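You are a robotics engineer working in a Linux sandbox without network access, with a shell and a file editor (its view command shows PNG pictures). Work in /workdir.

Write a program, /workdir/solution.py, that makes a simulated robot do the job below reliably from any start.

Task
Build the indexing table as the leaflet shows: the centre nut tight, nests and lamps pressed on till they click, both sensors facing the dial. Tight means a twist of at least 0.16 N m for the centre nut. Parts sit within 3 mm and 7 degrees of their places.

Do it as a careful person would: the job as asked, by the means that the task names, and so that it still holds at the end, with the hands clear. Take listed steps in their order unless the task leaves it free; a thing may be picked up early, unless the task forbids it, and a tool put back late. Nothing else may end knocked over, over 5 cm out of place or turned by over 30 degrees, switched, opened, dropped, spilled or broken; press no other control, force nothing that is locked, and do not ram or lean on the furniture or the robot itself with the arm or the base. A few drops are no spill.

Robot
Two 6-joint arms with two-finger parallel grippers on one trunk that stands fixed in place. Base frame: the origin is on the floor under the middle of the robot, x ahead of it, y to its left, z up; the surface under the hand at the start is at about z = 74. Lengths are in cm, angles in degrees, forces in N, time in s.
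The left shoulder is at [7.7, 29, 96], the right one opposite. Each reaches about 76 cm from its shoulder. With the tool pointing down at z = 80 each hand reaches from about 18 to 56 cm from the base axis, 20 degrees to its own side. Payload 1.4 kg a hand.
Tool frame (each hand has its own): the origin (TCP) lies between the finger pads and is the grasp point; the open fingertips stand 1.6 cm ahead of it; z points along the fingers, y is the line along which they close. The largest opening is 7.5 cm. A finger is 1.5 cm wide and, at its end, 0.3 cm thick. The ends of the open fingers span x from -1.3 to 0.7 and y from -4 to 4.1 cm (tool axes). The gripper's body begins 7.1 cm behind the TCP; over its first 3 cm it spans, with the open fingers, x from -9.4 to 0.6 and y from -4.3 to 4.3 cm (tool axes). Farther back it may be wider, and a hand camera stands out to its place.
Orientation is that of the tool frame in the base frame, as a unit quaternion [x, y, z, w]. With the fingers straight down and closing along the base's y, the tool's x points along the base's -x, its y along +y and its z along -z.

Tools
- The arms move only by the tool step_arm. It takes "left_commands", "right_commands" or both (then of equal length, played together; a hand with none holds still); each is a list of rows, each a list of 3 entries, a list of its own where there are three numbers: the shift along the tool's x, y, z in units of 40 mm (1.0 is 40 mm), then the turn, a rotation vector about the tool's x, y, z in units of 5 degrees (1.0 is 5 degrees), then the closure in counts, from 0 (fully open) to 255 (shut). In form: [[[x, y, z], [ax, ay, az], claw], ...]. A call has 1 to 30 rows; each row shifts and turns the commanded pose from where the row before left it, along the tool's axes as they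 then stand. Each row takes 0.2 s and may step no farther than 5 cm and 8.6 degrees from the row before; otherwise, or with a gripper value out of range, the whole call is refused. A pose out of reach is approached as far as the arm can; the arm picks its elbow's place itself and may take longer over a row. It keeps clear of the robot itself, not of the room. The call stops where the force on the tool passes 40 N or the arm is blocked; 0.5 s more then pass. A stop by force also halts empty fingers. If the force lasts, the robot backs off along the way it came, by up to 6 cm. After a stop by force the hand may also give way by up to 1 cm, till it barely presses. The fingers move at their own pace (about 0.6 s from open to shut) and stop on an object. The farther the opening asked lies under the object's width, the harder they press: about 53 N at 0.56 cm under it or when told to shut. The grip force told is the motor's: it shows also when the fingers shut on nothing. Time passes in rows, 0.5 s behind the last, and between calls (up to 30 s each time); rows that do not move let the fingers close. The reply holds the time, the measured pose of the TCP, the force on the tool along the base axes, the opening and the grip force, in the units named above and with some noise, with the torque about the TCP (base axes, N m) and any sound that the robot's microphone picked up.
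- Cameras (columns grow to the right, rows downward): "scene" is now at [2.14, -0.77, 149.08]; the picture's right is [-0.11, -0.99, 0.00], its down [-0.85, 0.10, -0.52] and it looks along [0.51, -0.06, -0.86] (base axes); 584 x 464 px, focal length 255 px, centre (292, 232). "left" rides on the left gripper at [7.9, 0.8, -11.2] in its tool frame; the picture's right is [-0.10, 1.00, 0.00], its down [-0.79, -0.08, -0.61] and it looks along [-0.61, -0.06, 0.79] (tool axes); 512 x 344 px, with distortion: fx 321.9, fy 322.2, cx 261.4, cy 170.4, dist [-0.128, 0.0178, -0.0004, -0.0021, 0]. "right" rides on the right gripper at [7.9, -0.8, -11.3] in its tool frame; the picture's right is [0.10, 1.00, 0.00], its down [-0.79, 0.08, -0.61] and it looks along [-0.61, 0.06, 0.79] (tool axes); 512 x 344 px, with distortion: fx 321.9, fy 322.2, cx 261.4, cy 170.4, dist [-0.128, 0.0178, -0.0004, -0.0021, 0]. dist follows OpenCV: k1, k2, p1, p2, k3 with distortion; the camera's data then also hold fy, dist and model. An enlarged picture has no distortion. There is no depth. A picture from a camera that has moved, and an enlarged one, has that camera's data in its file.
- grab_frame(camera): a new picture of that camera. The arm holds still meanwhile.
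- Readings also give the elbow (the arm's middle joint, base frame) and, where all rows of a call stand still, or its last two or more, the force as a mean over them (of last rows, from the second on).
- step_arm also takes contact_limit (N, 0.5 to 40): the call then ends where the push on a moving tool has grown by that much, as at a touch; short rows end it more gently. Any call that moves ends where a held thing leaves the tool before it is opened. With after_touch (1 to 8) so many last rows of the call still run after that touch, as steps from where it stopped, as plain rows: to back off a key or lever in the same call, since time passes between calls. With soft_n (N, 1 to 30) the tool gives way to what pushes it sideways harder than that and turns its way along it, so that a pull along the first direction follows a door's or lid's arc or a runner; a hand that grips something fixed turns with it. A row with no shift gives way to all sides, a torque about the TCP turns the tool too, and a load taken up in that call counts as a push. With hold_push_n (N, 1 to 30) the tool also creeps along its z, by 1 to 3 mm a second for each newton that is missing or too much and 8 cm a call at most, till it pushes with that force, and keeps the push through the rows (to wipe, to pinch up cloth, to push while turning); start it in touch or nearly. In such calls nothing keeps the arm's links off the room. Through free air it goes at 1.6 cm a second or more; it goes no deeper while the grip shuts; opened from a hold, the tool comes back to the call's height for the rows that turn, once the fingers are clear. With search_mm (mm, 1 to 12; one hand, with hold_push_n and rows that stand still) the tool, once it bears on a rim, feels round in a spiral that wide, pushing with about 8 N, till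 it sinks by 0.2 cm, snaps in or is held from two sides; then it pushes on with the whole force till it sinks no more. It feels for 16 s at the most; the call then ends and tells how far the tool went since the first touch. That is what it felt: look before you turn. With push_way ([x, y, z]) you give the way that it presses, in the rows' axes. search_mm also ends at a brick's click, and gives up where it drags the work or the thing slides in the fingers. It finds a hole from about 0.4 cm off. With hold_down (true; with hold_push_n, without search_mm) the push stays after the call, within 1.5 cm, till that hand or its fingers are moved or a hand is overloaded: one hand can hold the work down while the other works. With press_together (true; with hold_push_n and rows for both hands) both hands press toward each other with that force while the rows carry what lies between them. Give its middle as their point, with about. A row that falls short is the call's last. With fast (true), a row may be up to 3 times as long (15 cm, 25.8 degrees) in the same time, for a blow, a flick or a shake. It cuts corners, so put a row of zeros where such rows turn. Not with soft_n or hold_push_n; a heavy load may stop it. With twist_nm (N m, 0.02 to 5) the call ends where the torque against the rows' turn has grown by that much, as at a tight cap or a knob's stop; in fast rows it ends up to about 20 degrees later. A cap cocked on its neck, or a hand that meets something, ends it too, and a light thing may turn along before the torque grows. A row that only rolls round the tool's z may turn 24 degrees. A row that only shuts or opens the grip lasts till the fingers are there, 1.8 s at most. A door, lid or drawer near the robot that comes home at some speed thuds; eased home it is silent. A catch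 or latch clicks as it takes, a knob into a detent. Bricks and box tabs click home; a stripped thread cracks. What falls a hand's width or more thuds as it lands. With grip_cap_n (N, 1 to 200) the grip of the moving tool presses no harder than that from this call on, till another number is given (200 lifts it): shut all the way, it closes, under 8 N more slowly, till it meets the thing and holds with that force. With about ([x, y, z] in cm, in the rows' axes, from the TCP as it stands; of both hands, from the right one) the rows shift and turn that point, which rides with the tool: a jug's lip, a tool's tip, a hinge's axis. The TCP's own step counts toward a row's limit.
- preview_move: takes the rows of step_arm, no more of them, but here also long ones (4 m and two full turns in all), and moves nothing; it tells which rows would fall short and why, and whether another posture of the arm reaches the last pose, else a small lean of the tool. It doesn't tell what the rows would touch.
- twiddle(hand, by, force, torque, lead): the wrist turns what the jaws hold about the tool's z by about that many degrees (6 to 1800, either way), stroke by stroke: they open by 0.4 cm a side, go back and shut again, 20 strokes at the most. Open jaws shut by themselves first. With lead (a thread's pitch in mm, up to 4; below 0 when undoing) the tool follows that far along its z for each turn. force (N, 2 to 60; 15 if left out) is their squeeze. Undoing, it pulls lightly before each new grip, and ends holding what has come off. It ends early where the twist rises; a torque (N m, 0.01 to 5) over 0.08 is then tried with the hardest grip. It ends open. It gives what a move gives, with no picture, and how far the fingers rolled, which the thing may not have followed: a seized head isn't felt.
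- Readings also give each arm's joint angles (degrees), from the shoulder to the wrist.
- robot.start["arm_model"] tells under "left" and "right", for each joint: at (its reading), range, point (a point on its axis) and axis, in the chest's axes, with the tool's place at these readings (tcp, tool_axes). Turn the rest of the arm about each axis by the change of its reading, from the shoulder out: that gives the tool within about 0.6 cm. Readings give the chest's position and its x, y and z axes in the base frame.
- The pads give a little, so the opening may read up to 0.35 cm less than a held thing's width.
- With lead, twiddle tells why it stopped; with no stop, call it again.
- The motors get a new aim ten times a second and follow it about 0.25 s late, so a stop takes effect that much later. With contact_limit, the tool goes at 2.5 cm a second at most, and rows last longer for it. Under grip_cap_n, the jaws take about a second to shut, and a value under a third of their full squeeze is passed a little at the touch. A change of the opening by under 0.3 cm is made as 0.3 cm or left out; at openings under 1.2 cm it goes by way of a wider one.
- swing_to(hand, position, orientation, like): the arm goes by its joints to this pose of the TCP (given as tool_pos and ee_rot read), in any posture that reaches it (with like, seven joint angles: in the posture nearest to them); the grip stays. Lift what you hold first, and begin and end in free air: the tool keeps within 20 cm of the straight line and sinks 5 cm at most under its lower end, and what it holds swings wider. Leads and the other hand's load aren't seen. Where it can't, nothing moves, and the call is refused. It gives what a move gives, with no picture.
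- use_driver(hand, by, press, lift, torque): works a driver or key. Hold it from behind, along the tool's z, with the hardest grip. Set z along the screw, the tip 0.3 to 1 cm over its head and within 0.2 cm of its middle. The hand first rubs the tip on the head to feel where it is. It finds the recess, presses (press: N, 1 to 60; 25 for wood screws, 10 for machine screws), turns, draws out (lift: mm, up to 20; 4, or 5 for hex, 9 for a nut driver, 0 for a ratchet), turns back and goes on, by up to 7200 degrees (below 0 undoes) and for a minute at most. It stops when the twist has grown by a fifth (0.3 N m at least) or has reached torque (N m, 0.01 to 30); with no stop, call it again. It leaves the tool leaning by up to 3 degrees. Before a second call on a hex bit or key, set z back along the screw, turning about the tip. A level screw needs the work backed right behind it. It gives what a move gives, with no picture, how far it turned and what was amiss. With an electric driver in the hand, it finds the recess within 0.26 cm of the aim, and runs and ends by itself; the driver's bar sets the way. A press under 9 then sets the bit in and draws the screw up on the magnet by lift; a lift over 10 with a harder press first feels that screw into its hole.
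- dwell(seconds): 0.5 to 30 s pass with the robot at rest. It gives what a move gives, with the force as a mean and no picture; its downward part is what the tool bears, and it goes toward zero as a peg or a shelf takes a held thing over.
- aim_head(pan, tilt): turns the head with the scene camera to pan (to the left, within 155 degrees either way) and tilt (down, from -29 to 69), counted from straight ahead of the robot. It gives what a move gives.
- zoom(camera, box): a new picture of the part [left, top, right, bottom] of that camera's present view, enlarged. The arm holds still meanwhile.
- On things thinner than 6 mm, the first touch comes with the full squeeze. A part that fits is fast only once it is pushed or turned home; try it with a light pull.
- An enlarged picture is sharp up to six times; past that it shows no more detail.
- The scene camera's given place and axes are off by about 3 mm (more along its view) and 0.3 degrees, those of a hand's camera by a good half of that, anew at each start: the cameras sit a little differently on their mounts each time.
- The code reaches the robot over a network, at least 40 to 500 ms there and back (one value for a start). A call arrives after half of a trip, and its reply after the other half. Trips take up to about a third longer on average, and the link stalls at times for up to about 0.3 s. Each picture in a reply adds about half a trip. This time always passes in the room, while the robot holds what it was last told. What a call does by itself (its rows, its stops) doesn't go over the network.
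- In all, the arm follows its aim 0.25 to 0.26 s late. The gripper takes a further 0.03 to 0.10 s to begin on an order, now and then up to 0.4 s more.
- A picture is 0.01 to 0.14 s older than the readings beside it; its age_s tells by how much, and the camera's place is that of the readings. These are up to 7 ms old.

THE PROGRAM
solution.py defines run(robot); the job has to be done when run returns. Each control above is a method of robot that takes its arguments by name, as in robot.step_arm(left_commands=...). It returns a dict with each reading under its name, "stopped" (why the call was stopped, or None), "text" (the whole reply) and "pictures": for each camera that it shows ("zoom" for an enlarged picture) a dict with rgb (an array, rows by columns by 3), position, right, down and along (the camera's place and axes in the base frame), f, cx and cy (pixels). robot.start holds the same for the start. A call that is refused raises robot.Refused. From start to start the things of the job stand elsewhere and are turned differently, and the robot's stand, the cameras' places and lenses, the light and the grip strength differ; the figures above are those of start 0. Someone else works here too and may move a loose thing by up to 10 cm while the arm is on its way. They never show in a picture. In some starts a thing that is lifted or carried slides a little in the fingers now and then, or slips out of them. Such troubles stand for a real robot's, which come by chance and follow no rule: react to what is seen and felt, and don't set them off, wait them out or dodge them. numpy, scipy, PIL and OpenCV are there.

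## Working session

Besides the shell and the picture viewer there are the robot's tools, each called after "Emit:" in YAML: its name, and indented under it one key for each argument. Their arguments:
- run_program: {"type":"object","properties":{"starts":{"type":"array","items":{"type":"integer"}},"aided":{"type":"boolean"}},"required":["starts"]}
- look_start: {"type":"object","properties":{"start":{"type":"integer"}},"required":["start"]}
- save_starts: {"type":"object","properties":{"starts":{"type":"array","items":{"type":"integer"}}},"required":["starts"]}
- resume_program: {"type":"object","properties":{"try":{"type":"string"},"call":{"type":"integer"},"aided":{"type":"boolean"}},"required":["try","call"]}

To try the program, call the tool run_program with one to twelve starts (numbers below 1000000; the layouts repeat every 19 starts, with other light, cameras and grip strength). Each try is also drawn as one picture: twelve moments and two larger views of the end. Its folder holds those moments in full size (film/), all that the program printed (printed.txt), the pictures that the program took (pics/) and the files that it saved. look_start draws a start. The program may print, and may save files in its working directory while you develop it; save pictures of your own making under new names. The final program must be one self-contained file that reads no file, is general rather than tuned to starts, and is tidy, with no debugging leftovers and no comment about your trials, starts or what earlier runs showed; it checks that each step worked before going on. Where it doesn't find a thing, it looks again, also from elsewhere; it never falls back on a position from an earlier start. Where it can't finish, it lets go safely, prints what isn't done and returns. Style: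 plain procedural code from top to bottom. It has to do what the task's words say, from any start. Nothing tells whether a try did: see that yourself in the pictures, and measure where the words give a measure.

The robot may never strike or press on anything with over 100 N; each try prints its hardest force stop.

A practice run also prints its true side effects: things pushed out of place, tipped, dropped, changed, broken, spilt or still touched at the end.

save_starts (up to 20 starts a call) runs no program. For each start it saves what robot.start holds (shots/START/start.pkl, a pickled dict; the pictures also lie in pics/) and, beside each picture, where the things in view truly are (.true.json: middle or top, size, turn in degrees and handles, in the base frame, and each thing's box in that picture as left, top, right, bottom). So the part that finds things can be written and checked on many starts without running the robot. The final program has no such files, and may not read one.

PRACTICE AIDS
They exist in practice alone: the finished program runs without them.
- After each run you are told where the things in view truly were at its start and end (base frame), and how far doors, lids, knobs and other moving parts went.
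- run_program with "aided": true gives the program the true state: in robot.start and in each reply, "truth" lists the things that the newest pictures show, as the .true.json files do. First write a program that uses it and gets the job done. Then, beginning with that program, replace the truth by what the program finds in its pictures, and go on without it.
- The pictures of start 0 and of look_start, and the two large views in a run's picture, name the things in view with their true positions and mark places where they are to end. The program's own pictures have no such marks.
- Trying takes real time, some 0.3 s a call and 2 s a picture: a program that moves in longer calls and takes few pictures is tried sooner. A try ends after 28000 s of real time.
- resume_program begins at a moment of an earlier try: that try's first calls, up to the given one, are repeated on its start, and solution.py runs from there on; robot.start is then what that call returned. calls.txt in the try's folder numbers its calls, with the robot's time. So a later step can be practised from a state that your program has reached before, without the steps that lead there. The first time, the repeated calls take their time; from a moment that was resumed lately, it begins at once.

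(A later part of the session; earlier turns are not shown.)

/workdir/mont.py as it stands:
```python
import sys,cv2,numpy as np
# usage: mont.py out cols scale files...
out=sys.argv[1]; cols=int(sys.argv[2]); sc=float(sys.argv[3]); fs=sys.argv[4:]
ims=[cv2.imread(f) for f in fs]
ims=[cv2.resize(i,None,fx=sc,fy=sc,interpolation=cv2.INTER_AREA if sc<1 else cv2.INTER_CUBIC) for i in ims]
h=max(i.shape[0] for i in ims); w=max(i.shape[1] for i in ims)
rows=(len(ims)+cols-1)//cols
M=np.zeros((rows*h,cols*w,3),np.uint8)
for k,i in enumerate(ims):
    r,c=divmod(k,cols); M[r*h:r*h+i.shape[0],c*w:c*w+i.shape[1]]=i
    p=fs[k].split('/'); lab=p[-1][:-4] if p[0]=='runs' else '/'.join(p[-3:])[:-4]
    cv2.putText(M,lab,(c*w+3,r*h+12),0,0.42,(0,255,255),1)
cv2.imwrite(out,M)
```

Emit:
run_program:
  starts: [1,2,4,6,8,9,10,11,13,14,15,16]

```text
start 1: the program ran to its end; ended at 1630 s after 857 calls; force stops 0; side effects: none; picture: runs/030_start1/film.png
truly, at the start (base frame, cm): short bush middle [33.7, 19.0, 74.6], turned 65.0 degrees; tall bush middle [31.0, 32.5, 74.9], turned -80.0 degrees; drive crank middle [58.7, -40.2, 75.4], turned 168.0 degrees; star wheel middle [42.2, 55.7, 75.8], turned -168.0 degrees; dial plate middle [46.7, 37.1, 75.1], turned 6.0 degrees; red workpiece middle [59.9, -8.3, 75.2], turned -43.0 degrees; yellow workpiece middle [44.8, -42.5, 75.2], turned -165.0 degrees; green workpiece middle [54.6, -29.3, 75.2], turned -19.0 degrees; blue workpiece middle [49.0, -28.8, 75.2], turned 141.0 degrees; sensor post middle [65.8, 44.6, 77.6], turned 156.0 degrees; light sensor middle [54.9, 55.9, 75.4], turned -158.0 degrees; sensor post middle [33.0, 38.6, 77.6], turned 26.0 degrees; light sensor middle [59.1, 30.2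, 75.4], turned 45.0 degrees; centre nut middle [62.0, 23.3, 74.8], turned -141.0 degrees; dial nest middle [34.1, -7.8, 74.9], turned 73.0 degrees; dial nest middle [32.6, 3.4, 74.9], turned -5.0 degrees
truly, at the end (base frame, cm): short bush middle [46.0, 5.0, 77.2], turned -65.0 degrees; tall bush middle [46.0, 12.0, 77.5], turned -80.0 degrees; drive crank middle [46.0, 4.0, 79.2], turned -90.0 degrees; star wheel middle [46.0, 12.0, 80.2], turned 179.0 degrees; dial plate middle [46.0, 12.0, 82.1], turned 88.0 degrees; red workpiece middle [40.6, 12.1, 83.9], turned -13.0 degrees; yellow workpiece middle [45.9, 6.6, 83.9], turned 151.0 degrees; green workpiece middle [51.4, 11.8, 83.9], turned -58.0 degrees; blue workpiece middle [46.1, 17.3, 83.9], turned 103.0 degrees; sensor post middle [46.0, 21.6, 80.2], turned 91.0 degrees; light sensor middle [46.0, 21.1, 84.2], turned 1.0 degrees; sensor post middle [55.6, 12.0, 80.2], turned 90.0 degrees; light sensor middle [55.1, 12.0, 84.2], turned -90.0 degrees; centre nut middle [46.0, 12.0, 84.1], turned -70.0 degrees; dial nest middle [46.1, 17.4, 82.6], turned -134.0 degrees; dial nest middle [51.4, 11.8, 82.6], turned -179.0 degrees
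star wheel: it isn't where it was

start 2: the program ran to its end; ended at 813 s after 449 calls; force stops 0; side effects: none; picture: runs/030_start2/film.png
truly, at the start (base frame, cm): short bush middle [58.8, -23.5, 74.6], turned 43.0 degrees; tall bush middle [34.7, 33.5, 74.9], turned -81.0 degrees; drive crank middle [39.8, -44.1, 75.4], turned -162.0 degrees; star wheel middle [55.5, 44.9, 75.8], turned -150.0 degrees; dial plate middle [59.5, 25.9, 75.1], turned -82.0 degrees; red workpiece middle [52.6, -55.6, 75.2], turned -58.0 degrees; yellow workpiece middle [76.4, -35.2, 75.2], turned 49.0 degrees; green workpiece middle [44.6, -33.4, 75.2], turned -155.0 degrees; blue workpiece middle [34.5, -26.8, 75.2], turned 30.0 degrees; sensor post middle [55.1, 13.2, 77.6], turned 96.0 degrees; light sensor middle [68.4, 3.6, 75.4], turned -105.0 degrees; sensor post middle [39.9, 29.8, 77.6], turned -121.0 degrees; light sensor middle [36.6, 39.3, 75.4], turned 19.0 degrees; centre nut middle [36.9, 2.1, 74.8], turned 114.0 degrees; dial nest middle [69.7, -6.0, 74.9], turned 67.0 degrees; dial nest middle [64.7, -33.1, 74.9], turned -115.0 degrees
truly, at the end (base frame, cm): tall bush middle [51.0, -3.0, 77.5], turned -85.0 degrees; drive crank middle [51.0, -11.0, 79.2], turned -90.0 degrees; star wheel middle [51.0, -3.0, 80.2], turned -180.0 degrees; dial plate middle [51.0, -3.0, 82.1], turned -90.0 degrees; red workpiece middle [52.6, -55.6, 75.2], turned -58.0 degrees; yellow workpiece middle [76.4, -35.2, 75.2], turned 49.0 degrees; green workpiece middle [44.6, -33.4, 75.2], turned -155.0 degrees; blue workpiece middle [34.5, -26.8, 75.2], turned 30.0 degrees; sensor post middle [55.1, 13.2, 77.6], turned 96.0 degrees; light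 sensor middle [68.4, 3.6, 75.4], turned -105.0 degrees; sensor post middle [39.9, 29.8, 77.6], turned -121.0 degrees; light sensor middle [36.6, 39.3, 75.4], turned 19.0 degrees; centre nut middle [51.0, -3.0, 84.1], turned -89.0 degrees; dial nest middle [37.4, 14.4, 74.9], turned 77.0 degrees; dial nest middle [64.7, -33.1, 74.9], turned -115.0 degrees; dial nest middle [36.0, -17.0, 74.9], turned 5.0 degrees
centre nut: it slipped out of the fingers
centre nut: it is not in sight
centre nut: it is not in sight
centre nut: it is not in sight
centre nut: it is not in sight
centre nut: it is not in sight

start 4: the program ran to its end; ended at 1546 s after 749 calls; force stops 0; side effects: none; picture: runs/030_start4/film.png
truly, at the start (base frame, cm): short bush middle [34.0, 9.3, 74.6], turned 178.0 degrees; tall bush middle [32.3, -3.1, 74.9], turned 53.0 degrees; drive crank middle [56.5, -50.6, 75.4], turned -19.0 degrees; star wheel middle [62.5, 39.8, 75.8], turned 61.0 degrees; dial plate middle [47.5, 17.6, 75.1], turned 178.0 degrees; red workpiece middle [60.1, -26.3, 75.2], turned 1.0 degrees; yellow workpiece middle [54.6, -31.1, 75.2], turned -68.0 degrees; green workpiece middle [50.9, -41.0, 75.2], turned -4.0 degrees; blue workpiece middle [36.8, -44.6, 75.2], turned -94.0 degrees; sensor post middle [40.2, 33.0, 77.6], turned -54.0 degrees; light sensor middle [34.7, 18.0, 75.4], turned 59.0 degrees; sensor post middle [35.0, 40.2, 77.6], turned 111.0 degrees; light sensor middle [41.0, 44.9, 75.4], turned 65.0 degrees; centre nut middle [63.5, -6.3, 74.8], turned -130.0 degrees; dial nest middle [65.1, 2.2, 74.9], turned 96.0 degrees; dial nest middle [43.3, -48.0, 74.9], turned -142.0 degrees
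truly, at the end (base frame, cm): short bush middle [46.0, -10.0, 77.2], turned 12.0 degrees; tall bush middle [46.0, -3.0, 77.5], turned -74.0 degrees; drive crank middle [46.0, -11.0, 79.2], turned -90.0 degrees; star wheel middle [46.0, -3.0, 80.2], turned -1.0 degrees; dial plate middle [46.0, -3.0, 82.1], turned 179.0 degrees; red workpiece middle [40.5, -2.9, 83.9], turned -45.0 degrees; yellow workpiece middle [45.9, -8.4, 83.9], turned -39.0 degrees; green workpiece middle [51.4, -3.1, 83.9], turned -70.0 degrees; blue workpiece middle [46.1, 2.3, 83.9], turned -120.0 degrees; sensor post middle [46.0, 6.6, 80.2], turned -90.0 degrees; light sensor middle [55.1, -3.0, 84.2], turned -90.0 degrees; sensor post middle [55.6, -3.1, 80.2], turned 0.0 degrees; light sensor middle [46.0, 6.2, 84.2], turned 0.0 degrees; centre nut middle [46.0, -3.0, 84.1], turned -60.0 degrees; dial nest middle [40.6, -2.9, 82.6], turned 106.0 degrees; dial nest middle [46.1, 2.4, 82.6], turned -33.0 degrees
short bush: it isn't where it was

start 6: the program ran to its end; ended at 1771 s after 908 calls; force stops 0; side effects: none; picture: runs/030_start6/film.png
truly, at the start (base frame, cm): short bush middle [33.1, -18.0, 74.6], turned 91.0 degrees; tall bush middle [33.9, 6.9, 74.9], turned -50.0 degrees; drive crank middle [38.6, -57.1, 75.4], turned 58.0 degrees; star wheel middle [38.2, 16.6, 75.8], turned -76.0 degrees; dial plate middle [53.8, 20.1, 75.1], turned -173.0 degrees; red workpiece middle [49.0, -43.9, 75.2], turned -79.0 degrees; yellow workpiece middle [38.9, -39.6, 75.2], turned -14.0 degrees; green workpiece middle [69.3, -45.4, 75.2], turned 101.0 degrees; blue workpiece middle [32.1, -43.5, 75.2], turned 18.0 degrees; sensor post middle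 [38.7, 29.5, 77.6], turned -54.0 degrees; sensor post middle [54.3, 38.9, 77.6], turned -3.0 degrees; light sensor middle [62.1, 6.1, 75.4], turned -103.0 degrees; centre nut middle [31.6, -0.1, 74.8], turned -174.0 degrees; dial nest middle [31.5, -33.8, 74.9], turned -133.0 degrees; dial nest middle [40.8, -30.3, 74.9], turned 66.0 degrees; dial nest middle [55.4, -58.8, 74.9], turned 143.0 degrees
truly, at the end (base frame, cm): short bush middle [46.0, -15.0, 77.2], turned 16.0 degrees; tall bush middle [46.0, -8.0, 77.5], turned 115.0 degrees; drive crank middle [46.0, -16.0, 79.2], turned -90.0 degrees; star wheel middle [46.0, -8.0, 80.2], turned -90.0 degrees; dial plate middle [46.0, -8.0, 82.1], turned 89.0 degrees; red workpiece middle [40.6, -8.0, 83.9], turned -149.0 degrees; yellow workpiece middle [45.9, -13.5, 83.9], turned -104.0 degrees; green workpiece middle [51.4, -8.1, 83.9], turned 101.0 degrees; blue workpiece middle [46.0, -2.7, 83.9], turned -73.0 degrees; sensor post middle [55.6, -8.0, 80.2], turned 180.0 degrees; light sensor middle [55.2, -8.0, 84.2], turned -90.0 degrees; sensor post middle [46.0, 1.6, 80.2], turned -89.0 degrees; light sensor middle [46.0, 1.1, 84.2], turned 1.0 degrees; centre nut middle [46.0, -8.0, 84.1], turned 130.0 degrees; dial nest middle [51.4, -8.1, 82.6], turned 163.0 degrees; dial nest middle [46.0, -2.6, 82.6], turned 124.0 degrees
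blue workpiece: it isn't where it was
far post: it isn't where it was
far post: it has been moved

start 8: the program ran to its end; ended at 1373 s after 768 calls; force stops 15, the hardest at 51 N; side effects: none; picture: runs/030_start8/film.png
truly, at the start (base frame, cm): short bush middle [31.3, 1.0, 74.6], turned -121.0 degrees; tall bush middle [31.9, -7.8, 74.9], turned -52.0 degrees; drive crank middle [35.3, -41.1, 75.4], turned -112.0 degrees; star wheel middle [35.7, 26.9, 75.8], turned 13.0 degrees; dial plate middle [53.5, 29.0, 75.1], turned -82.0 degrees; red workpiece middle [54.6, -28.1, 75.2], turned -84.0 degrees; yellow workpiece middle [39.7, -26.0, 75.2], turned -140.0 degrees; green workpiece middle [32.1, -21.4, 75.2], turned 100.0 degrees; blue workpiece middle [65.9, -47.1, 75.2], turned 86.0 degrees; sensor post middle [37.0, 44.2, 77.6], turned 77.0 degrees; light sensor middle [35.4, 36.5, 75.4], turned 98.0 degrees; sensor post middle [42.4, 40.9, 77.6], turned 138.0 degrees; light sensor middle [41.7, 50.2, 75.4], turned -78.0 degrees; dial nest middle [54.8, -22.3, 74.9], turned 78.0 degrees; dial nest middle [43.9, -19.3, 74.9], turned -40.0 degrees; dial nest middle [32.3, -28.2, 74.9], turned 108.0 degrees
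truly, at the end (base frame, cm): short bush middle [46.0, -5.0, 77.2], turned 94.0 degrees; tall bush middle [46.0, 2.0, 77.5], turned 33.0 degrees; drive crank middle [46.0, -6.0, 79.2], turned -90.0 degrees; star wheel middle [46.0, 2.0, 80.2], turned 1.0 degrees; dial plate middle [46.0, 2.0, 82.1], turned -89.0 degrees; red workpiece middle [40.5, 1.9, 83.9], turned -139.0 degrees; yellow workpiece middle [46.1, -3.4, 83.9], turned 145.0 degrees; green workpiece middle [51.3, 2.0, 83.9], turned 98.0 degrees; blue workpiece middle [45.9, 7.3, 83.9], turned 177.0 degrees; sensor post middle [46.0, 11.6, 80.2], turned -179.0 degrees; light sensor middle [46.0, 11.2, 84.2], turned 1.0 degrees; sensor post middle [55.6, 2.0, 80.2], turned -180.0 degrees; light sensor middle [55.2, 2.0, 84.2], turned -90.0 degrees; centre nut middle [46.0, 2.0, 84.1], turned -18.0 degrees; dial nest middle [51.4, 2.1, 82.6], turned 89.0 degrees; dial nest middle [40.6, 1.9, 82.6], turned -113.0 degrees
dial: it slipped out of the fingers
dial: it isn't where it was

start 9: the program ran to its end; ended at 1877 s after 942 calls; force stops 1, the hardest at 40 N; side effects: none; picture: runs/030_start9/film.png
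truly, at the start (base frame, cm): short bush middle [50.0, -51.8, 74.6], turned 142.0 degrees; tall bush middle [31.1, 2.3, 74.9], turned 6.0 degrees; drive crank middle [30.7, -21.2, 75.4], turned -136.0 degrees; star wheel middle [31.9, 14.2, 75.8], turned 83.0 degrees; dial plate middle [54.0, 22.6, 75.1], turned -160.0 degrees; red workpiece middle [32.3, -39.8, 75.2], turned -116.0 degrees; yellow workpiece middle [41.1, -49.3, 75.2], turned -32.0 degrees; green workpiece middle [33.9, -10.1, 75.2], turned -136.0 degrees; blue workpiece middle [39.3, -35.8, 75.2], turned 45.0 degrees; sensor post middle [43.1, 43.3, 77.6], turned 78.0 degrees; light sensor middle [62.3, 44.7, 75.4], turned -113.0 degrees; sensor post middle [40.6, 20.0, 77.6], turned 122.0 degrees; light sensor middle [67.7, 0.4, 75.4], turned -106.0 degrees; centre nut middle [61.5, 4.4, 74.8], turned -110.0 degrees; dial nest middle [67.1, -37.1, 74.9], turned -125.0 degrees; dial nest middle [32.9, -32.4, 74.9], turned 26.0 degrees
truly, at the end (base frame, cm): tall bush middle [46.0, -3.0, 77.5], turned -90.0 degrees; drive crank middle [46.0, -11.0, 79.2], turned -90.0 degrees; star wheel middle [46.0, -3.0, 80.2], turned -89.0 degrees; dial plate middle [46.0, -3.0, 82.1], turned -88.0 degrees; red workpiece middle [40.5, -3.1, 83.9], turned -155.0 degrees; yellow workpiece middle [46.1, -8.4, 83.9], turned -92.0 degrees; green workpiece middle [51.4, -2.8, 83.9], turned -135.0 degrees; blue workpiece middle [45.8, 2.3, 83.9], turned -94.0 degrees; sensor post middle [55.6, -3.0, 80.2], turned -90.0 degrees; light sensor middle [55.2, -3.0, 84.2], turned -90.0 degrees; sensor post middle [46.0, 6.6, 80.2], turned 90.0 degrees; light sensor middle [46.0, 6.2, 84.2], turned 0.0 degrees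; centre nut middle [46.0, -3.0, 84.1], turned -60.0 degrees; dial nest middle [40.6, -3.2, 82.6], turned -140.0 degrees; dial nest middle [51.4, -2.9, 82.6], turned -67.0 degrees; dial nest middle [46.1, -8.4, 82.6], turned 142.0 degrees
nest for blue: it doesn't go on
yellow workpiece: it isn't where it was

start 10: the program ran to its end; ended at 737 s after 370 calls; force stops 0; side effects: none; picture: runs/030_start10/film.png
truly, at the start (base frame, cm): short bush middle [41.4, -20.5, 74.6], turned -68.0 degrees; tall bush middle [40.7, 18.0, 74.9], turned 43.0 degrees; drive crank middle [37.8, -48.2, 75.4], turned 167.0 degrees; star wheel middle [37.9, 34.0, 75.8], turned -140.0 degrees; dial plate middle [56.4, 23.9, 75.1], turned -171.0 degrees; red workpiece middle [66.6, -41.6, 75.2], turned -50.0 degrees; yellow workpiece middle [53.7, -47.6, 75.2], turned 110.0 degrees; green workpiece middle [33.7, -16.6, 75.2], turned 168.0 degrees; blue workpiece middle [44.1, -32.7, 75.2], turned 51.0 degrees; sensor post middle [68.0, 46.6, 77.6], turned -84.0 degrees; light sensor middle [51.9, 45.4, 75.4], turned -81.0 degrees; sensor post middle [69.0, 41.8, 77.6], turned 170.0 degrees; centre nut middle [34.9, 18.4, 74.8], turned -43.0 degrees; dial nest middle [68.5, -34.6, 74.9], turned -165.0 degrees; dial nest middle [55.5, -19.7, 74.9], turned 35.0 degrees; dial nest middle [31.7, 3.6, 74.9], turned -113.0 degrees
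truly, at the end (base frame, cm): short bush middle [46.0, -5.0, 77.2], turned 102.0 degrees; tall bush middle [46.0, 2.0, 77.5], turned -122.0 degrees; drive crank middle [46.0, -6.0, 79.2], turned -90.0 degrees; star wheel middle [46.0, 2.0, 80.2], turned 180.0 degrees; dial plate middle [46.0, 2.0, 82.1], turned 180.0 degrees; red workpiece middle [66.6, -41.6, 75.2], turned -50.0 degrees; yellow workpiece middle [53.7, -47.6, 75.2], turned 110.0 degrees; green workpiece middle [33.7, -16.6, 75.2], turned 168.0 degrees; blue workpiece middle [44.1, -32.7, 75.2], turned 51.0 degrees; sensor post middle [68.0, 46.6, 77.6], turned -84.0 degrees; light sensor middle [51.9, 45.4, 75.4], turned -81.0 degrees; sensor post middle [69.0, 41.8, 77.6], turned 170.0 degrees; light sensor middle [58.0, 35.8, 75.4], turned 107.0 degrees; centre nut middle [46.0, 2.0, 84.5], turned 36.0 degrees; dial nest middle [68.5, -34.6, 74.9], turned -165.0 degrees; dial nest middle [55.5, -19.7, 74.9], turned 35.0 degrees
star wheel: it slipped out of the fingers
centre nut: it slipped out of the fingers
centre nut: it is not in sight
centre nut: it is not in sight
centre nut: it is not in sight
centre nut: it is not in sight
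centre nut: it is not in sight

start 11: the program ran to its end; ended at 2480 s after 1089 calls; force stops 0; side effects: none; picture: runs/030_start11/film.png
truly, at the start (base frame, cm): short bush middle [43.5, -19.5, 74.6], turned 153.0 degrees; tall bush middle [62.8, -1.2, 74.9], turned 15.0 degrees; drive crank middle [34.4, -31.2, 75.4], turned 15.0 degrees; star wheel middle [38.5, 21.8, 75.8], turned 89.0 degrees; dial plate middle [54.7, 27.7, 75.1], turned -39.0 degrees; red workpiece middle [46.7, -45.8, 75.2], turned -170.0 degrees; yellow workpiece middle [39.8, -40.5, 75.2], turned 173.0 degrees; green workpiece middle [56.7, -45.9, 75.2], turned 173.0 degrees; blue workpiece middle [61.2, -26.8, 75.2], turned 124.0 degrees; sensor post middle [30.4, 14.6, 77.6], turned 162.0 degrees; light sensor middle [64.0, 47.4, 75.4], turned 156.0 degrees; sensor post middle [32.9, 48.2, 77.6], turned 53.0 degrees; light sensor middle [50.7, 47.1, 75.4], turned -135.0 degrees; centre nut middle [37.2, 34.0, 74.8], turned -82.0 degrees; dial nest middle [61.2, -34.0, 74.9], turned 117.0 degrees; dial nest middle [31.3, -8.6, 74.9], turned -134.0 degrees
truly, at the end (base frame, cm): short bush middle [46.0, -5.0, 77.2], turned 4.0 degrees; tall bush middle [46.0, 2.0, 77.5], turned 11.0 degrees; drive crank middle [46.0, -6.0, 79.2], turned -90.0 degrees; star wheel middle [46.0, 2.0, 80.2], turned 89.0 degrees; dial plate middle [46.0, 1.9, 82.1], turned -2.0 degrees; red workpiece middle [40.5, 2.1, 83.9], turned 143.0 degrees; yellow workpiece middle [45.8, -3.5, 83.9], turned 122.0 degrees; green workpiece middle [51.4, 1.8, 83.9], turned 178.0 degrees; blue workpiece middle [46.2, 7.3, 83.9], turned 139.0 degrees; sensor post middle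 [55.6, 2.0, 80.2], turned -91.0 degrees; light sensor middle [46.0, 11.2, 84.2], turned 0.0 degrees; sensor post middle [46.0, 11.6, 80.2], turned 0.0 degrees; light sensor middle [55.2, 2.0, 84.2], turned -92.0 degrees; centre nut middle [46.0, 2.0, 84.1], turned -133.0 degrees; dial nest middle [51.4, 1.8, 82.6], turned 180.0 degrees; dial nest middle [46.2, 7.3, 82.6], turned -46.0 degrees
tall bush: it isn't where it was
left sensor: it doesn't go on

start 13: the program ran to its end; ended at 1485 s after 832 calls; force stops 0; side effects: none; picture: runs/030_start13/film.png
truly, at the start (base frame, cm): short bush middle [59.7, -23.4, 74.6], turned 17.0 degrees; tall bush middle [39.3, 49.5, 74.9], turned -65.0 degrees; drive crank middle [73.4, -18.3, 75.4], turned -36.0 degrees; star wheel middle [40.6, 57.9, 75.8], turned 165.0 degrees; dial plate middle [55.9, 37.3, 75.1], turned 139.0 degrees; red workpiece middle [40.4, -8.6, 75.2], turned -50.0 degrees; yellow workpiece middle [70.6, -35.8, 75.2], turned 157.0 degrees; green workpiece middle [64.3, 13.8, 75.2], turned -130.0 degrees; blue workpiece middle [32.7, -19.9, 75.2], turned 144.0 degrees; sensor post middle [57.1, 58.7, 77.6], turned -92.0 degrees; light sensor middle [51.2, 53.8, 75.4], turned -16.0 degrees; sensor post middle [34.3, 32.6, 77.6], turned -158.0 degrees; light sensor middle [34.7, 40.4, 75.4], turned 109.0 degrees; centre nut middle [33.4, 10.3, 74.8], turned 126.0 degrees; dial nest middle [47.7, -16.4, 74.9], turned -160.0 degrees; dial nest middle [45.6, -31.1, 74.9], turned -63.0 degrees
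truly, at the end (base frame, cm): short bush middle [46.0, 5.0, 77.2], turned 18.0 degrees; tall bush middle [46.0, 12.0, 77.5], turned 59.0 degrees; drive crank middle [45.9, 4.0, 79.2], turned -94.0 degrees; star wheel middle [46.0, 12.0, 80.2], turned 90.0 degrees; dial plate middle [46.0, 12.0, 82.1], turned -90.0 degrees; red workpiece middle [40.6, 12.0, 83.9], turned 131.0 degrees; yellow workpiece middle [46.0, 6.6, 83.9], turned 160.0 degrees; green workpiece middle [51.5, 12.0, 83.9], turned -133.0 degrees; blue workpiece middle [46.1, 17.4, 83.9], turned -130.0 degrees; sensor post middle [46.0, 21.6, 80.2], turned -180.0 degrees; light sensor middle [55.2, 12.0, 84.2], turned -91.0 degrees; sensor post middle [55.6, 12.0, 80.2], turned -90.0 degrees; light sensor middle [46.0, 21.1, 84.2], turned 1.0 degrees; centre nut middle [46.0, 12.0, 84.1], turned -64.0 degrees; dial nest middle [51.4, 12.0, 82.6], turned -151.0 degrees; dial nest middle [40.6, 12.0, 82.6], turned -43.0 degrees
nest for red: it doesn't go on

start 14: the program ran to its end; ended at 238 s after 131 calls; force stops 0; side effects: none; picture: runs/030_start14/film.png
truly, at the start (base frame, cm): short bush middle [58.5, -23.3, 74.6], turned -75.0 degrees; tall bush middle [30.3, -2.2, 74.9], turned -41.0 degrees; drive crank middle [47.3, -25.4, 75.4], turned -6.0 degrees; star wheel middle [36.0, 36.0, 75.8], turned -74.0 degrees; dial plate middle [51.4, 34.5, 75.1], turned 0.0 degrees; red workpiece middle [70.8, -17.1, 75.2], turned -170.0 degrees; yellow workpiece middle [46.9, -12.8, 75.2], turned 138.0 degrees; green workpiece middle [65.6, 3.1, 75.2], turned -15.0 degrees; blue workpiece middle [51.4, -38.7, 75.2], turned -6.0 degrees; sensor post middle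 [41.6, 55.0, 77.6], turned 84.0 degrees; light sensor middle [36.0, 55.8, 75.4], turned -52.0 degrees; sensor post middle [31.0, 48.0, 77.6], turned 19.0 degrees; light sensor middle [66.3, 53.5, 75.4], turned 82.0 degrees; centre nut middle [62.1, 27.7, 74.8], turned -96.0 degrees; dial nest middle [58.6, -16.6, 74.9], turned 161.0 degrees; dial nest middle [62.3, 12.0, 74.9], turned 175.0 degrees
truly, at the end (base frame, cm): short bush middle [58.5, -23.3, 74.6], turned -75.0 degrees; tall bush middle [43.3, 6.6, 77.5], turned -31.0 degrees; drive crank middle [47.3, -25.4, 75.4], turned -6.0 degrees; star wheel middle [36.0, 36.0, 75.8], turned -74.0 degrees; dial plate middle [51.4, 34.5, 75.1], turned 0.0 degrees; red workpiece middle [70.8, -17.1, 75.2], turned -170.0 degrees; yellow workpiece middle [46.9, -12.8, 75.2], turned 138.0 degrees; green workpiece middle [65.6, 3.1, 75.2], turned -15.0 degrees; blue workpiece middle [51.4, -38.7, 75.2], turned -6.0 degrees; sensor post middle [41.6, 55.0, 77.6], turned 84.0 degrees; light sensor middle [36.0, 55.8, 75.4], turned -52.0 degrees; sensor post middle [31.0, 48.0, 77.6], turned 19.0 degrees; light sensor middle [66.3, 53.5, 75.4], turned 82.0 degrees; centre nut middle [62.1, 27.7, 74.8], turned -96.0 degrees; dial nest middle [58.6, -16.6, 74.9], turned 161.0 degrees; dial nest middle [62.3, 12.0, 74.9], turned 175.0 degrees
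tall bush: it slipped out of the fingers
tall bush: it is not in sight
tall bush: it is not in sight
tall bush: it is not in sight
tall bush: it is not in sight
tall bush: it is not in sight

start 15: the program ran to its end; ended at 1374 s after 810 calls; force stops 1, the hardest at 40 N; side effects: none; picture: runs/030_start15/film.png
truly, at the start (base frame, cm): short bush middle [33.1, -18.6, 74.6], turned -138.0 degrees; tall bush middle [41.2, 43.3, 74.9], turned -98.0 degrees; drive crank middle [35.9, -28.4, 75.4], turned 28.0 degrees; star wheel middle [33.9, 27.1, 75.8], turned -155.0 degrees; dial plate middle [56.6, 25.1, 75.1], turned 175.0 degrees; red workpiece middle [55.2, -26.3, 75.2], turned 167.0 degrees; green workpiece middle [48.9, -28.7, 75.2], turned 92.0 degrees; blue workpiece middle [38.1, -41.7, 75.2], turned 173.0 degrees; sensor post middle [35.1, 17.5, 77.6], turned 136.0 degrees; light sensor middle [44.8, 21.2, 75.4], turned 47.0 degrees; sensor post middle [43.3, 32.9, 77.6], turned -38.0 degrees; light sensor middle [53.1, 52.6, 75.4], turned -174.0 degrees; centre nut middle [33.0, 9.9, 74.8], turned -164.0 degrees; dial nest middle [61.9, -12.4, 74.9], turned -168.0 degrees; dial nest middle [32.8, -1.2, 74.9], turned -147.0 degrees; dial nest middle [52.8, -44.3, 74.9], turned 101.0 degrees
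truly, at the end (base frame, cm): tall bush middle [46.0, 2.0, 77.5], turned -99.0 degrees; drive crank middle [46.0, -6.0, 79.2], turned -89.0 degrees; star wheel middle [46.0, 2.0, 80.2], turned 88.0 degrees; dial plate middle [46.0, 2.0, 82.1], turned 179.0 degrees; red workpiece middle [40.6, 2.1, 83.9], turned 66.0 degrees; yellow workpiece middle [45.9, -3.5, 83.9], turned -171.0 degrees; green workpiece middle [51.4, 1.9, 83.9], turned 32.0 degrees; blue workpiece middle [46.1, 7.3, 83.9], turned 138.0 degrees; sensor post middle [55.6, 2.0, 80.2], turned 89.0 degrees; light sensor middle [46.0, 11.2, 84.2], turned 1.0 degrees; sensor post middle [46.0, 11.6, 80.2], turned -89.0 degrees; light sensor middle [55.2, 2.0, 84.2], turned -91.0 degrees; centre nut middle [46.0, 2.0, 84.1], turned -14.0 degrees; dial nest middle [40.6, 2.1, 82.6], turned 136.0 degrees; dial nest middle [46.1, 7.4, 82.6], turned 67.0 degrees; dial nest middle [45.9, -3.4, 82.6], turned 150.0 degrees

start 16: the program ran to its end; ended at 1279 s after 564 calls; force stops 10, the hardest at 53 N; side effects: none; picture: runs/030_start16/film.png
truly, at the start (base frame, cm): short bush middle [39.2, -14.2, 74.6], turned 106.0 degrees; tall bush middle [37.7, 12.8, 74.9], turned 161.0 degrees; drive crank middle [59.6, -34.2, 75.4], turned -101.0 degrees; star wheel middle [38.3, 32.4, 75.8], turned 39.0 degrees; dial plate middle [55.3, 36.1, 75.1], turned -94.0 degrees; red workpiece middle [46.3, -21.6, 75.2], turned 128.0 degrees; yellow workpiece middle [40.8, -26.1, 75.2], turned -174.0 degrees; green workpiece middle [50.1, -14.3, 75.2], turned -56.0 degrees; blue workpiece middle [42.5, -48.5, 75.2], turned -170.0 degrees; sensor post middle [40.2, 21.5, 77.6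], turned -68.0 degrees; sensor post middle [70.5, 51.4, 77.6], turned -29.0 degrees; light sensor middle [41.9, 43.3, 75.4], turned -10.0 degrees; centre nut middle [55.2, 55.4, 74.8], turned -15.0 degrees; dial nest middle [36.6, -0.8, 74.9], turned -103.0 degrees; dial nest middle [67.8, -17.5, 74.9], turned 52.0 degrees; dial nest middle [70.3, -0.6, 74.9], turned -77.0 degrees
truly, at the end (base frame, cm): short bush middle [51.0, 0.0, 77.2], turned 36.0 degrees; tall bush middle [51.0, 7.0, 77.5], turned 17.0 degrees; drive crank middle [51.0, -1.0, 79.2], turned -90.0 degrees; star wheel middle [51.0, 7.0, 80.2], turned -1.0 degrees; dial plate middle [51.0, 7.0, 82.1], turned -91.0 degrees; red workpiece middle [46.3, -21.6, 75.2], turned 128.0 degrees; yellow workpiece middle [40.8, -26.1, 75.2], turned -174.0 degrees; green workpiece middle [50.1, -14.3, 75.2], turned -56.0 degrees; blue workpiece middle [42.5, -48.5, 75.2], turned -170.0 degrees; sensor post middle [40.2, 21.5, 77.6], turned -68.0 degrees; light sensor middle [68.8, 38.5, 75.4], turned 98.0 degrees; sensor post middle [70.5, 51.4, 77.6], turned -29.0 degrees; light sensor middle [41.9, 43.3, 75.4], turned -10.0 degrees; centre nut middle [51.0, 7.0, 84.1], turned -35.0 degrees; dial nest middle [51.1, 12.4, 82.6], turned 87.0 degrees; dial nest middle [56.4, 7.0, 82.6], turned 75.0 degrees
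nest for red: no hand gets at it
nest for red: no hand gets at it
nest for red: no hand gets at it
nest for red: no hand gets at it
nest for red: no hand gets at it
nest for red: no hand gets at it
```

```bash
cd /workdir; for s in 1 2 4 6 8 9 10 11 13 14 15 16; do echo "== $s"; grep -E "TROUBLE|FAILED|CRASH|END|SLID|left the tool|step_arm|swing_to" runs/030_start$s/log.txt | grep -v "twist\|snap\|'pop'" | cut -c1-230 | head -30; done
```

```text
== 1
[150 273] TROUBLE star wheel it isn't where it was
[744 1438]   hold [-0.02 -0.01 -0.03  0.02 -0.09  0.  ] 0.594 loose [-0.03  0.03 -0.22  0.02  1.08  0.  ] 0.875 SLID
[771 1479]   hold [-0.02 -0.05  0.01 -0.01  0.02  0.  ] 0.591 loose [0.12 0.05 0.06 0.05 0.55 0.01] 0.89 SLID
[794 1516]   hold [ 0.01 -0.02 -0.    0.01 -0.01  0.  ] 0.544 loose [-0.15  0.04 -0.34  0.01  4.79 -0.  ] 0.832 SLID
[842 1601]   hold [-0.    0.05 -0.01  0.01  0.01 -0.  ] 0.828 loose [ 0.07 -0.04 -0.02 -2.76 -0.73 -0.  ] 0.982 SLID
[857 1629] END 20 real 1570.331
== 2
[56 94]   hold [ 0.01 -0.02 -0.02 -0.01  0.01  0.  ] 0.464 loose [ 0.03 -0.01  0.28 -0.14  0.36  0.  ] 1.0 SLID
[111 203]   hold [ 0.01  0.01  0.   -0.    0.05  0.  ] 0.5 loose [ 0.05 -0.02  0.21 -0.01  1.44 -0.  ] 1.0 SLID
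[383 776] TROUBLE centre nut it slipped out of the fingers
[396 783] TROUBLE centre nut it is not in sight
[408 788] TROUBLE centre nut it is not in sight
[420 794] TROUBLE centre nut it is not in sight
[432 800] TROUBLE centre nut it is not in sight
[444 806] TROUBLE centre nut it is not in sight
[445 806] FAILED centre nut
[449 812] END 5 real 814.447
== 4
[74 153] TROUBLE short bush it isn't where it was
[410 886]   hold [ 0.03 -0.02  0.02 -0.   -0.03 -0.  ] 0.415 loose [ 0.1   0.09 -0.01  0.18 -0.38  0.  ] 1.0 SLID
[446 962]    step_arm l 21  F [0.5, 1.4, 0.5] gap 3.7 51.5 stopped in row 21 (left hand): the arm was blocked; the commanded pose is now the measured one 
[565 1188]   hold [-0.01  0.03 -0.01 -0.08  0.06  0.  ] 0.68 loose [0.04 0.16 0.07 0.92 0.08 0.  ] 0.805 SLID
[749 1545] END 20 real 1468.837
== 6
[474 970] TROUBLE blue workpiece it isn't where it was
[529 1054]   hold [0.   0.01 0.01 0.01 0.05 0.  ] 0.5 loose [-0.11  0.06 -0.08  0.04  0.46  0.  ] 1.0 SLID
[593 1168] TROUBLE far post it isn't where it was
[609 1192] TROUBLE far post it has been moved
[834 1603]   hold [ 0.03  0.01  0.02  0.01 -0.02  0.  ] 0.61 loose [  0.57  -0.14   0.01  -2.77 -10.38  -0.  ] 0.886 SLID
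[883 1730]    step_arm r 5  F [-0.2, 0.5, 3.2] gap 3.23 56.2 stopped in row 5 (right hand): the arm was blocked; the commanded pose is now the measured one 
[894 1753]    step_arm r 5  F [-0.2, -0.2, 2.8] gap 3.23 55.5 stopped in row 5 (right hand): the arm was blocked; the commanded pose is now the measured one 
[908 1770] END 20 real 1667.283
== 8
[164 275]    step_arm l 17  F [-0.5, -1.0, -1.0] gap 0.0 38.4 stopped in row 7 (left hand): the held thing left the tool; the commanded pose is now the measured one 
[165 276] TROUBLE dial it slipped out of the fingers
[183 295] TROUBLE dial it isn't where it was
[244 379]   hold [-0.    0.01  0.   -0.   -0.01  0.  ] 0.278 loose [-0.1   0.03  0.38  0.07  0.31 -0.  ] 0.776 SLID
[252 401]    step_arm l 30  F [-2.3, -0.3, 3.2] gap 4.6 2.9 stopped in row 25 (left hand): the force on the tool passed its limit at 43 N (the readings are from after the stop); the commanded pose is now the measured one 
[258 419]    step_arm l 30  F [-1.3, 2.6, 0.4] gap 4.56 1.0 stopped in row 26 (left hand): the force on the tool passed its limit at 42 N (the readings are from after the stop); the commanded pose is now the measured one 
[264 437]    step_arm l 30  F [-2.6, 0.0, 2.7] gap 4.6 2.0 stopped in row 25 (left hand): the force on the tool passed its limit at 40 N (the readings are from after the stop); the commanded pose is now the measured one 
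[270 456]    step_arm l 30  F [0.9, -0.9, 2.7] gap 4.64 0.1 stopped in row 26 (left hand): the force on the tool passed its limit at 41 N (the readings are from after the stop); the commanded pose is now the measured one 
[276 474]    step_arm l 30  F [-3.6, 2.7, 4.0] gap 4.6 2.9 stopped in row 26 (left hand): the force on the tool passed its limit at 44 N (the readings are from after the stop); the commanded pose is now the measured one 
[282 493]    step_arm l 30  F [-1.3, 1.3, 3.6] gap 4.84 1.8 stopped in row 26 (left hand): the force on the tool passed its limit at 51 N (the readings are from after the stop); the commanded pose is now the measured one 
[288 511]    step_arm l 30  F [-2.3, 1.0, 2.4] gap 4.6 2.3 stopped in row 25 (left hand): the force on the tool passed its limit at 43 N (the readings are from after the stop); the commanded pose is now the measured one 
[294 529]    step_arm l 30  F [1.5, -2.4, 2.1] gap 4.88 3.4 stopped in row 26 (left hand): the force on the tool passed its limit at 45 N (the readings are from after the stop); the commanded pose is now the measured one 
[300 547]    step_arm l 30  F [1.8, -2.4, 2.0] gap 4.84 0.2 stopped in row 26 (left hand): the force on the tool passed its limit at 41 N (the readings are from after the stop); the commanded pose is now the measured one 
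[306 564]    step_arm l 30  F [-0.5, 1.7, 1.1] gap 4.6 0.5 stopped in row 26 (left hand): the force on the tool passed its limit at 42 N (the readings are from after the stop); the commanded pose is now the measured one 
[312 582]    step_arm l 30  F [-4.6, 6.5, 0.3] gap 4.6 0.9 stopped in row 26 (left hand): the force on the tool passed its limit at 45 N (the readings are from after the stop); the commanded pose is now the measured one 
[318 601]    step_arm l 30  F [-1.6, 1.4, 2.7] gap 4.64 2.3 stopped in row 27 (left hand): the force on the tool passed its limit at 44 N (the readings are from after the stop); the commanded pose is now the measured one 
[324 619]    step_arm l 30  F [3.6, -3.6, 1.4] gap 4.88 1.7 stopped in row 26 (left hand): the force on the tool passed its limit at 48 N (the readings are from after the stop); the commanded pose is now the measured one 
[330 637]    step_arm l 30  F [-2.7, 3.2, 1.1] gap 4.56 1.6 stopped in row 28 (left hand): the force on the tool passed its limit at 44 N (the readings are from after the stop); the commanded pose is now the measured one 
[336 656]    step_arm l 30  F [3.7, -4.8, 1.3] gap 4.88 0.0 stopped in row 26 (left hand): the force on the tool passed its limit at 43 N (the readings are from after the stop); the commanded pose is now the measured one 
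[709 1267]    step_arm r 5  F [1.8, 0.3, 3.3] gap 3.24 56.4 stopped in row 5 (right hand): the arm was blocked; the commanded pose is now the measured one 
[711 1274]    step_arm r 30  F [1.4, 1.1, 2.5] gap 3.24 56.4 stopped in row 28 (right hand): the arm was blocked; the commanded pose is now the measured one 
[721 1294]    step_arm r 5  F [3.4, 1.0, 4.6] gap 3.24 56.0 stopped in row 5 (right hand): the arm was blocked; the commanded pose is now the measured one 
[723 1301]    step_arm r 30  F [2.7, 2.0, 4.6] gap 3.24 56.3 stopped in row 29 (right hand): the arm was blocked; the commanded pose is now the measured one 
[752 1346]   hold [ 0.    0.04  0.02 -0.01 -0.01 -0.  ] 0.806 loose [-0.01  0.04  0.05  0.67 -2.54 -0.  ] 0.938 SLID
[768 1373] END 20 real 1392.424
== 9
[59 94]   hold [-0.01  0.03 -0.02 -0.   -0.08 -0.  ] 0.627 loose [ 0.09  0.06  0.15  0.06 -0.36  0.  ] 0.808 SLID
[199 334]   hold [-0.01  0.02 -0.02  0.06 -0.36 -1.46] 0.56 loose [ 0.02 -0.04 -0.02 -2.36  0.59 -5.06] 0.813 SLID
[270 531]    step_arm l 30  F [0.8, -1.4, 1.6] gap 4.62 0.0 stopped in row 16 (left hand): the arm was blocked (hand on something outside); the commanded pose is now the measured one 
[383 904]    step_arm r 5  F [0.3, 0.0, 4.5] gap 3.67 53.5 stopped in row 4 (right hand): the arm was blocked; the commanded pose is now the measured one 
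[405 962]   hold [ 0.   -0.01  0.   -0.   -0.    0.  ] 0.302 loose [  0.18  -0.03   0.21  -2.72 -10.12   0.  ] 1.0 SLID
[450 1102] TROUBLE nest for blue it doesn't go on
[457 1114]    step_arm r 11  F [-0.3, -1.6, -0.3] gap 3.67 53.8 stopped in row 4 (right hand): the force on the tool passed its limit at 40 N (the readings are from after the stop); the commanded pose is now the measured one 
[644 1406] TROUBLE yellow workpiece it isn't where it was
[679 1443]   hold [-0.01 -0.   -0.    0.01 -0.01  0.  ] 0.372 loose [0.15 0.03 0.18 0.02 0.35 0.  ] 0.975 SLID
[754 1566]   hold [ 0.    0.03  0.01 -0.03 -0.01 -0.  ] 0.601 loose [-0.06 -0.14  0.12  1.05 -0.01  0.  ] 0.76 SLID
[804 1648]   hold [-0.01 -0.01 -0.02  0.01 -0.04  0.  ] 0.643 loose [ 0.05 -0.    0.18  0.03  0.82  0.  ] 0.832 SLID
[898 1802]    step_arm r 5  F [-2.7, -0.4, 2.1] gap 3.26 54.1 stopped in row 4 (right hand): the arm was blocked; the commanded pose is now the measured one 
[942 1877] END 20 real 1824.198
== 10
[132 224]    step_arm l 17  F [-0.3, 0.5, 0.9] gap 0.0 41.1 stopped in row 6 (left hand): the held thing left the tool; the commanded pose is now the measured one 
[133 224] TROUBLE star wheel it slipped out of the fingers
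[303 705]    step_arm l 1 {'grip_cap_n': 25} F [0.8, -0.3, -0.7] gap 0.61 0.1 stopped in row 1 (left hand): the held thing left the tool; the commanded pose is now the measured one 
[304 706] TROUBLE centre nut it slipped out of the fingers
[317 713] TROUBLE centre nut it is not in sight
[329 718] TROUBLE centre nut it is not in sight
[341 722] TROUBLE centre nut it is not in sight
[353 727] TROUBLE centre nut it is not in sight
[365 732] TROUBLE centre nut it is not in sight
[366 732] FAILED centre nut
[370 737] END 5 real 718.383
== 11
[43 92] TROUBLE tall bush it isn't where it was
[943 2202]   hold [ 0.    0.01  0.03  0.01  0.1  -0.  ] 0.397 loose [ 0.15  0.04 -0.19  0.   -0.03  0.  ] 0.733 SLID
[975 2287] TROUBLE left sensor it doesn't go on
[1012 2338]   hold [-0.    0.05  0.01  0.    0.   -0.  ] 0.616 loose [-0.02  0.09  0.03  0.04  0.05 -0.01] 0.78 SLID
[1089 2480] END 20 real 1998.368
== 13
[502 974] TROUBLE nest for red it doesn't go on
[572 1078]   hold [ 0.   -0.03  0.   -0.    0.01  0.  ] 0.193 loose [ 0.14 -0.23  0.02 -0.72 -0.38  0.  ] 1.0 SLID
[817 1459]   hold [ 0.01  0.05  0.02  0.01 -0.01 -0.  ] 0.814 loose [ 0.07 -0.01  0.03 -2.57 -1.79 -0.  ] 0.945 SLID
[832 1485] END 20 real 1434.323
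== 14
[54 101]    step_arm l 13  F [-2.5, 1.6, 0.3] gap 0.0 44.8 stopped in row 11 (left hand): the held thing left the tool; the commanded pose is now the measured one 
[55 102] TROUBLE tall bush it slipped out of the fingers
[70 110] TROUBLE tall bush it is not in sight
[84 137] TROUBLE tall bush it is not in sight
[98 162] TROUBLE tall bush it is not in sight
[112 187] TROUBLE tall bush it is not in sight
[126 213] TROUBLE tall bush it is not in sight
[127 213] FAILED tall bush
[131 237] END 0 real 430.978
== 15
[598 1041]    step_arm l 8  F [-2.7, 1.4, -0.4] gap 2.74 52.9 stopped in row 7 (left hand): the force on the tool passed its limit at 40 N (the readings are from after the stop); the commanded pose is now the measured one 
[750 1275]    step_arm r 7  F [-0.5, 0.7, 1.9] gap 3.27 53.3 stopped in row 7 (right hand): the arm was blocked; the commanded pose is now the measured one 
[752 1283]    step_arm r 30  F [-0.7, -0.9, 2.6] gap 3.27 52.6 stopped in row 30 (right hand): the arm was blocked; the commanded pose is now the measured one 
[754 1291]    step_arm r 30  F [0.7, -0.4, 2.0] gap 3.27 53.0 stopped in row 30 (right hand): the arm was blocked; the commanded pose is now the measured one 
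[756 1298]    step_arm r 30  F [-1.2, -0.6, 3.3] gap 3.27 52.6 stopped in row 30 (right hand): the arm was blocked; the commanded pose is now the measured one 
[810 1374] END 20 real 1343.681
== 16
[297 719]    step_arm l 30  F [0.7, -0.5, -0.5] gap 4.24 0.1 stopped in row 27 (left hand): the force on the tool passed its limit at 48 N (the readings are from after the stop); the commanded pose is now the measured one 
[305 748]    step_arm l 30  F [2.0, -1.0, 1.5] gap 4.2 0.0 stopped in row 29 (left hand): the force on the tool passed its limit at 53 N (the readings are from after the stop); the commanded pose is now the measured one 
[313 776]    step_arm l 30  F [-5.7, 3.4, -0.1] gap 4.24 0.2 stopped in row 28 (left hand): the force on the tool passed its limit at 48 N (the readings are from after the stop); the commanded pose is now the measured one 
[321 806]    step_arm l 30  F [-1.8, 0.8, 0.0] gap 4.16 0.1 stopped in row 29 (left hand): the force on the tool passed its limit at 50 N (the readings are from after the stop); the commanded pose is now the measured one 
[329 835]    step_arm l 30  F [0.4, 0.2, 0.1] gap 4.41 0.1 stopped in row 29 (left hand): the force on the tool passed its limit at 44 N (the readings are from after the stop); the commanded pose is now the measured one 
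[337 864]    step_arm l 30  F [-1.8, 0.9, 1.2] gap 4.16 0.1 stopped in row 28 (left hand): the force on the tool passed its limit at 52 N (the readings are from after the stop); the commanded pose is now the measured one 
[359 905]    step_arm l 30  F [-3.9, 1.8, -0.1] gap 4.12 0.1 stopped in row 19 (left hand): the force on the tool passed its limit at 47 N (the readings are from after the stop); the commanded pose is now the measured one 
[367 934]    step_arm l 30  F [-1.8, 0.9, 0.4] gap 4.22 0.1 stopped in row 29 (left hand): the force on the tool passed its limit at 51 N (the readings are from after the stop); the commanded pose is now the measured one 
[389 976]    step_arm l 30  F [-0.8, 0.3, -1.0] gap 4.16 0.1 stopped in row 19 (left hand): the force on the tool passed its limit at 48 N (the readings are from after the stop); the commanded pose is now the measured one 
[398 1005]    step_arm l 30  F [-3.4, 2.4, 0.2] gap 4.2 0.0 stopped in row 26 (left hand): the force on the tool passed its limit at 45 N (the readings are from after the stop); the commanded pose is now the measured one 
[460 1133]    step_arm r 23  F [-0.5, -1.2, 1.4] gap 3.61 48.4 stopped in row 23 (right hand): the arm was blocked; the commanded pose is now the measured one 
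[462 1141]    step_arm r 30  F [-1.6, -1.6, 2.1] gap 3.61 48.9 stopped in row 30 (right hand): the arm was blocked; the commanded pose is now the measured one 
[464 1149]    step_arm r 30  F [-2.4, -0.6, 2.9] gap 3.61 48.4 stopped in row 30 (right hand): the arm was blocked; the commanded pose is now the measured one 
[498 1207] TROUBLE nest for red no hand gets at it
[511 1220] TROUBLE nest for red no hand gets at it
[523 1231] TROUBLE nest for red no hand gets at it
[535 1244] TROUBLE nest for red no hand gets at it
[547 1255] TROUBLE nest for red no hand gets at it
[559 1267] TROUBLE nest for red no hand gets at it
[560 1267] FAILED nest for red
[564 1278] END 9 real 1264.693
```

```bash
cd /workdir && python3 mont.py v/a.png 4 0.75 runs/030_start{1,4,6,8,9,11,13,15}/s_end.jpg
```

```text
(no output)
```

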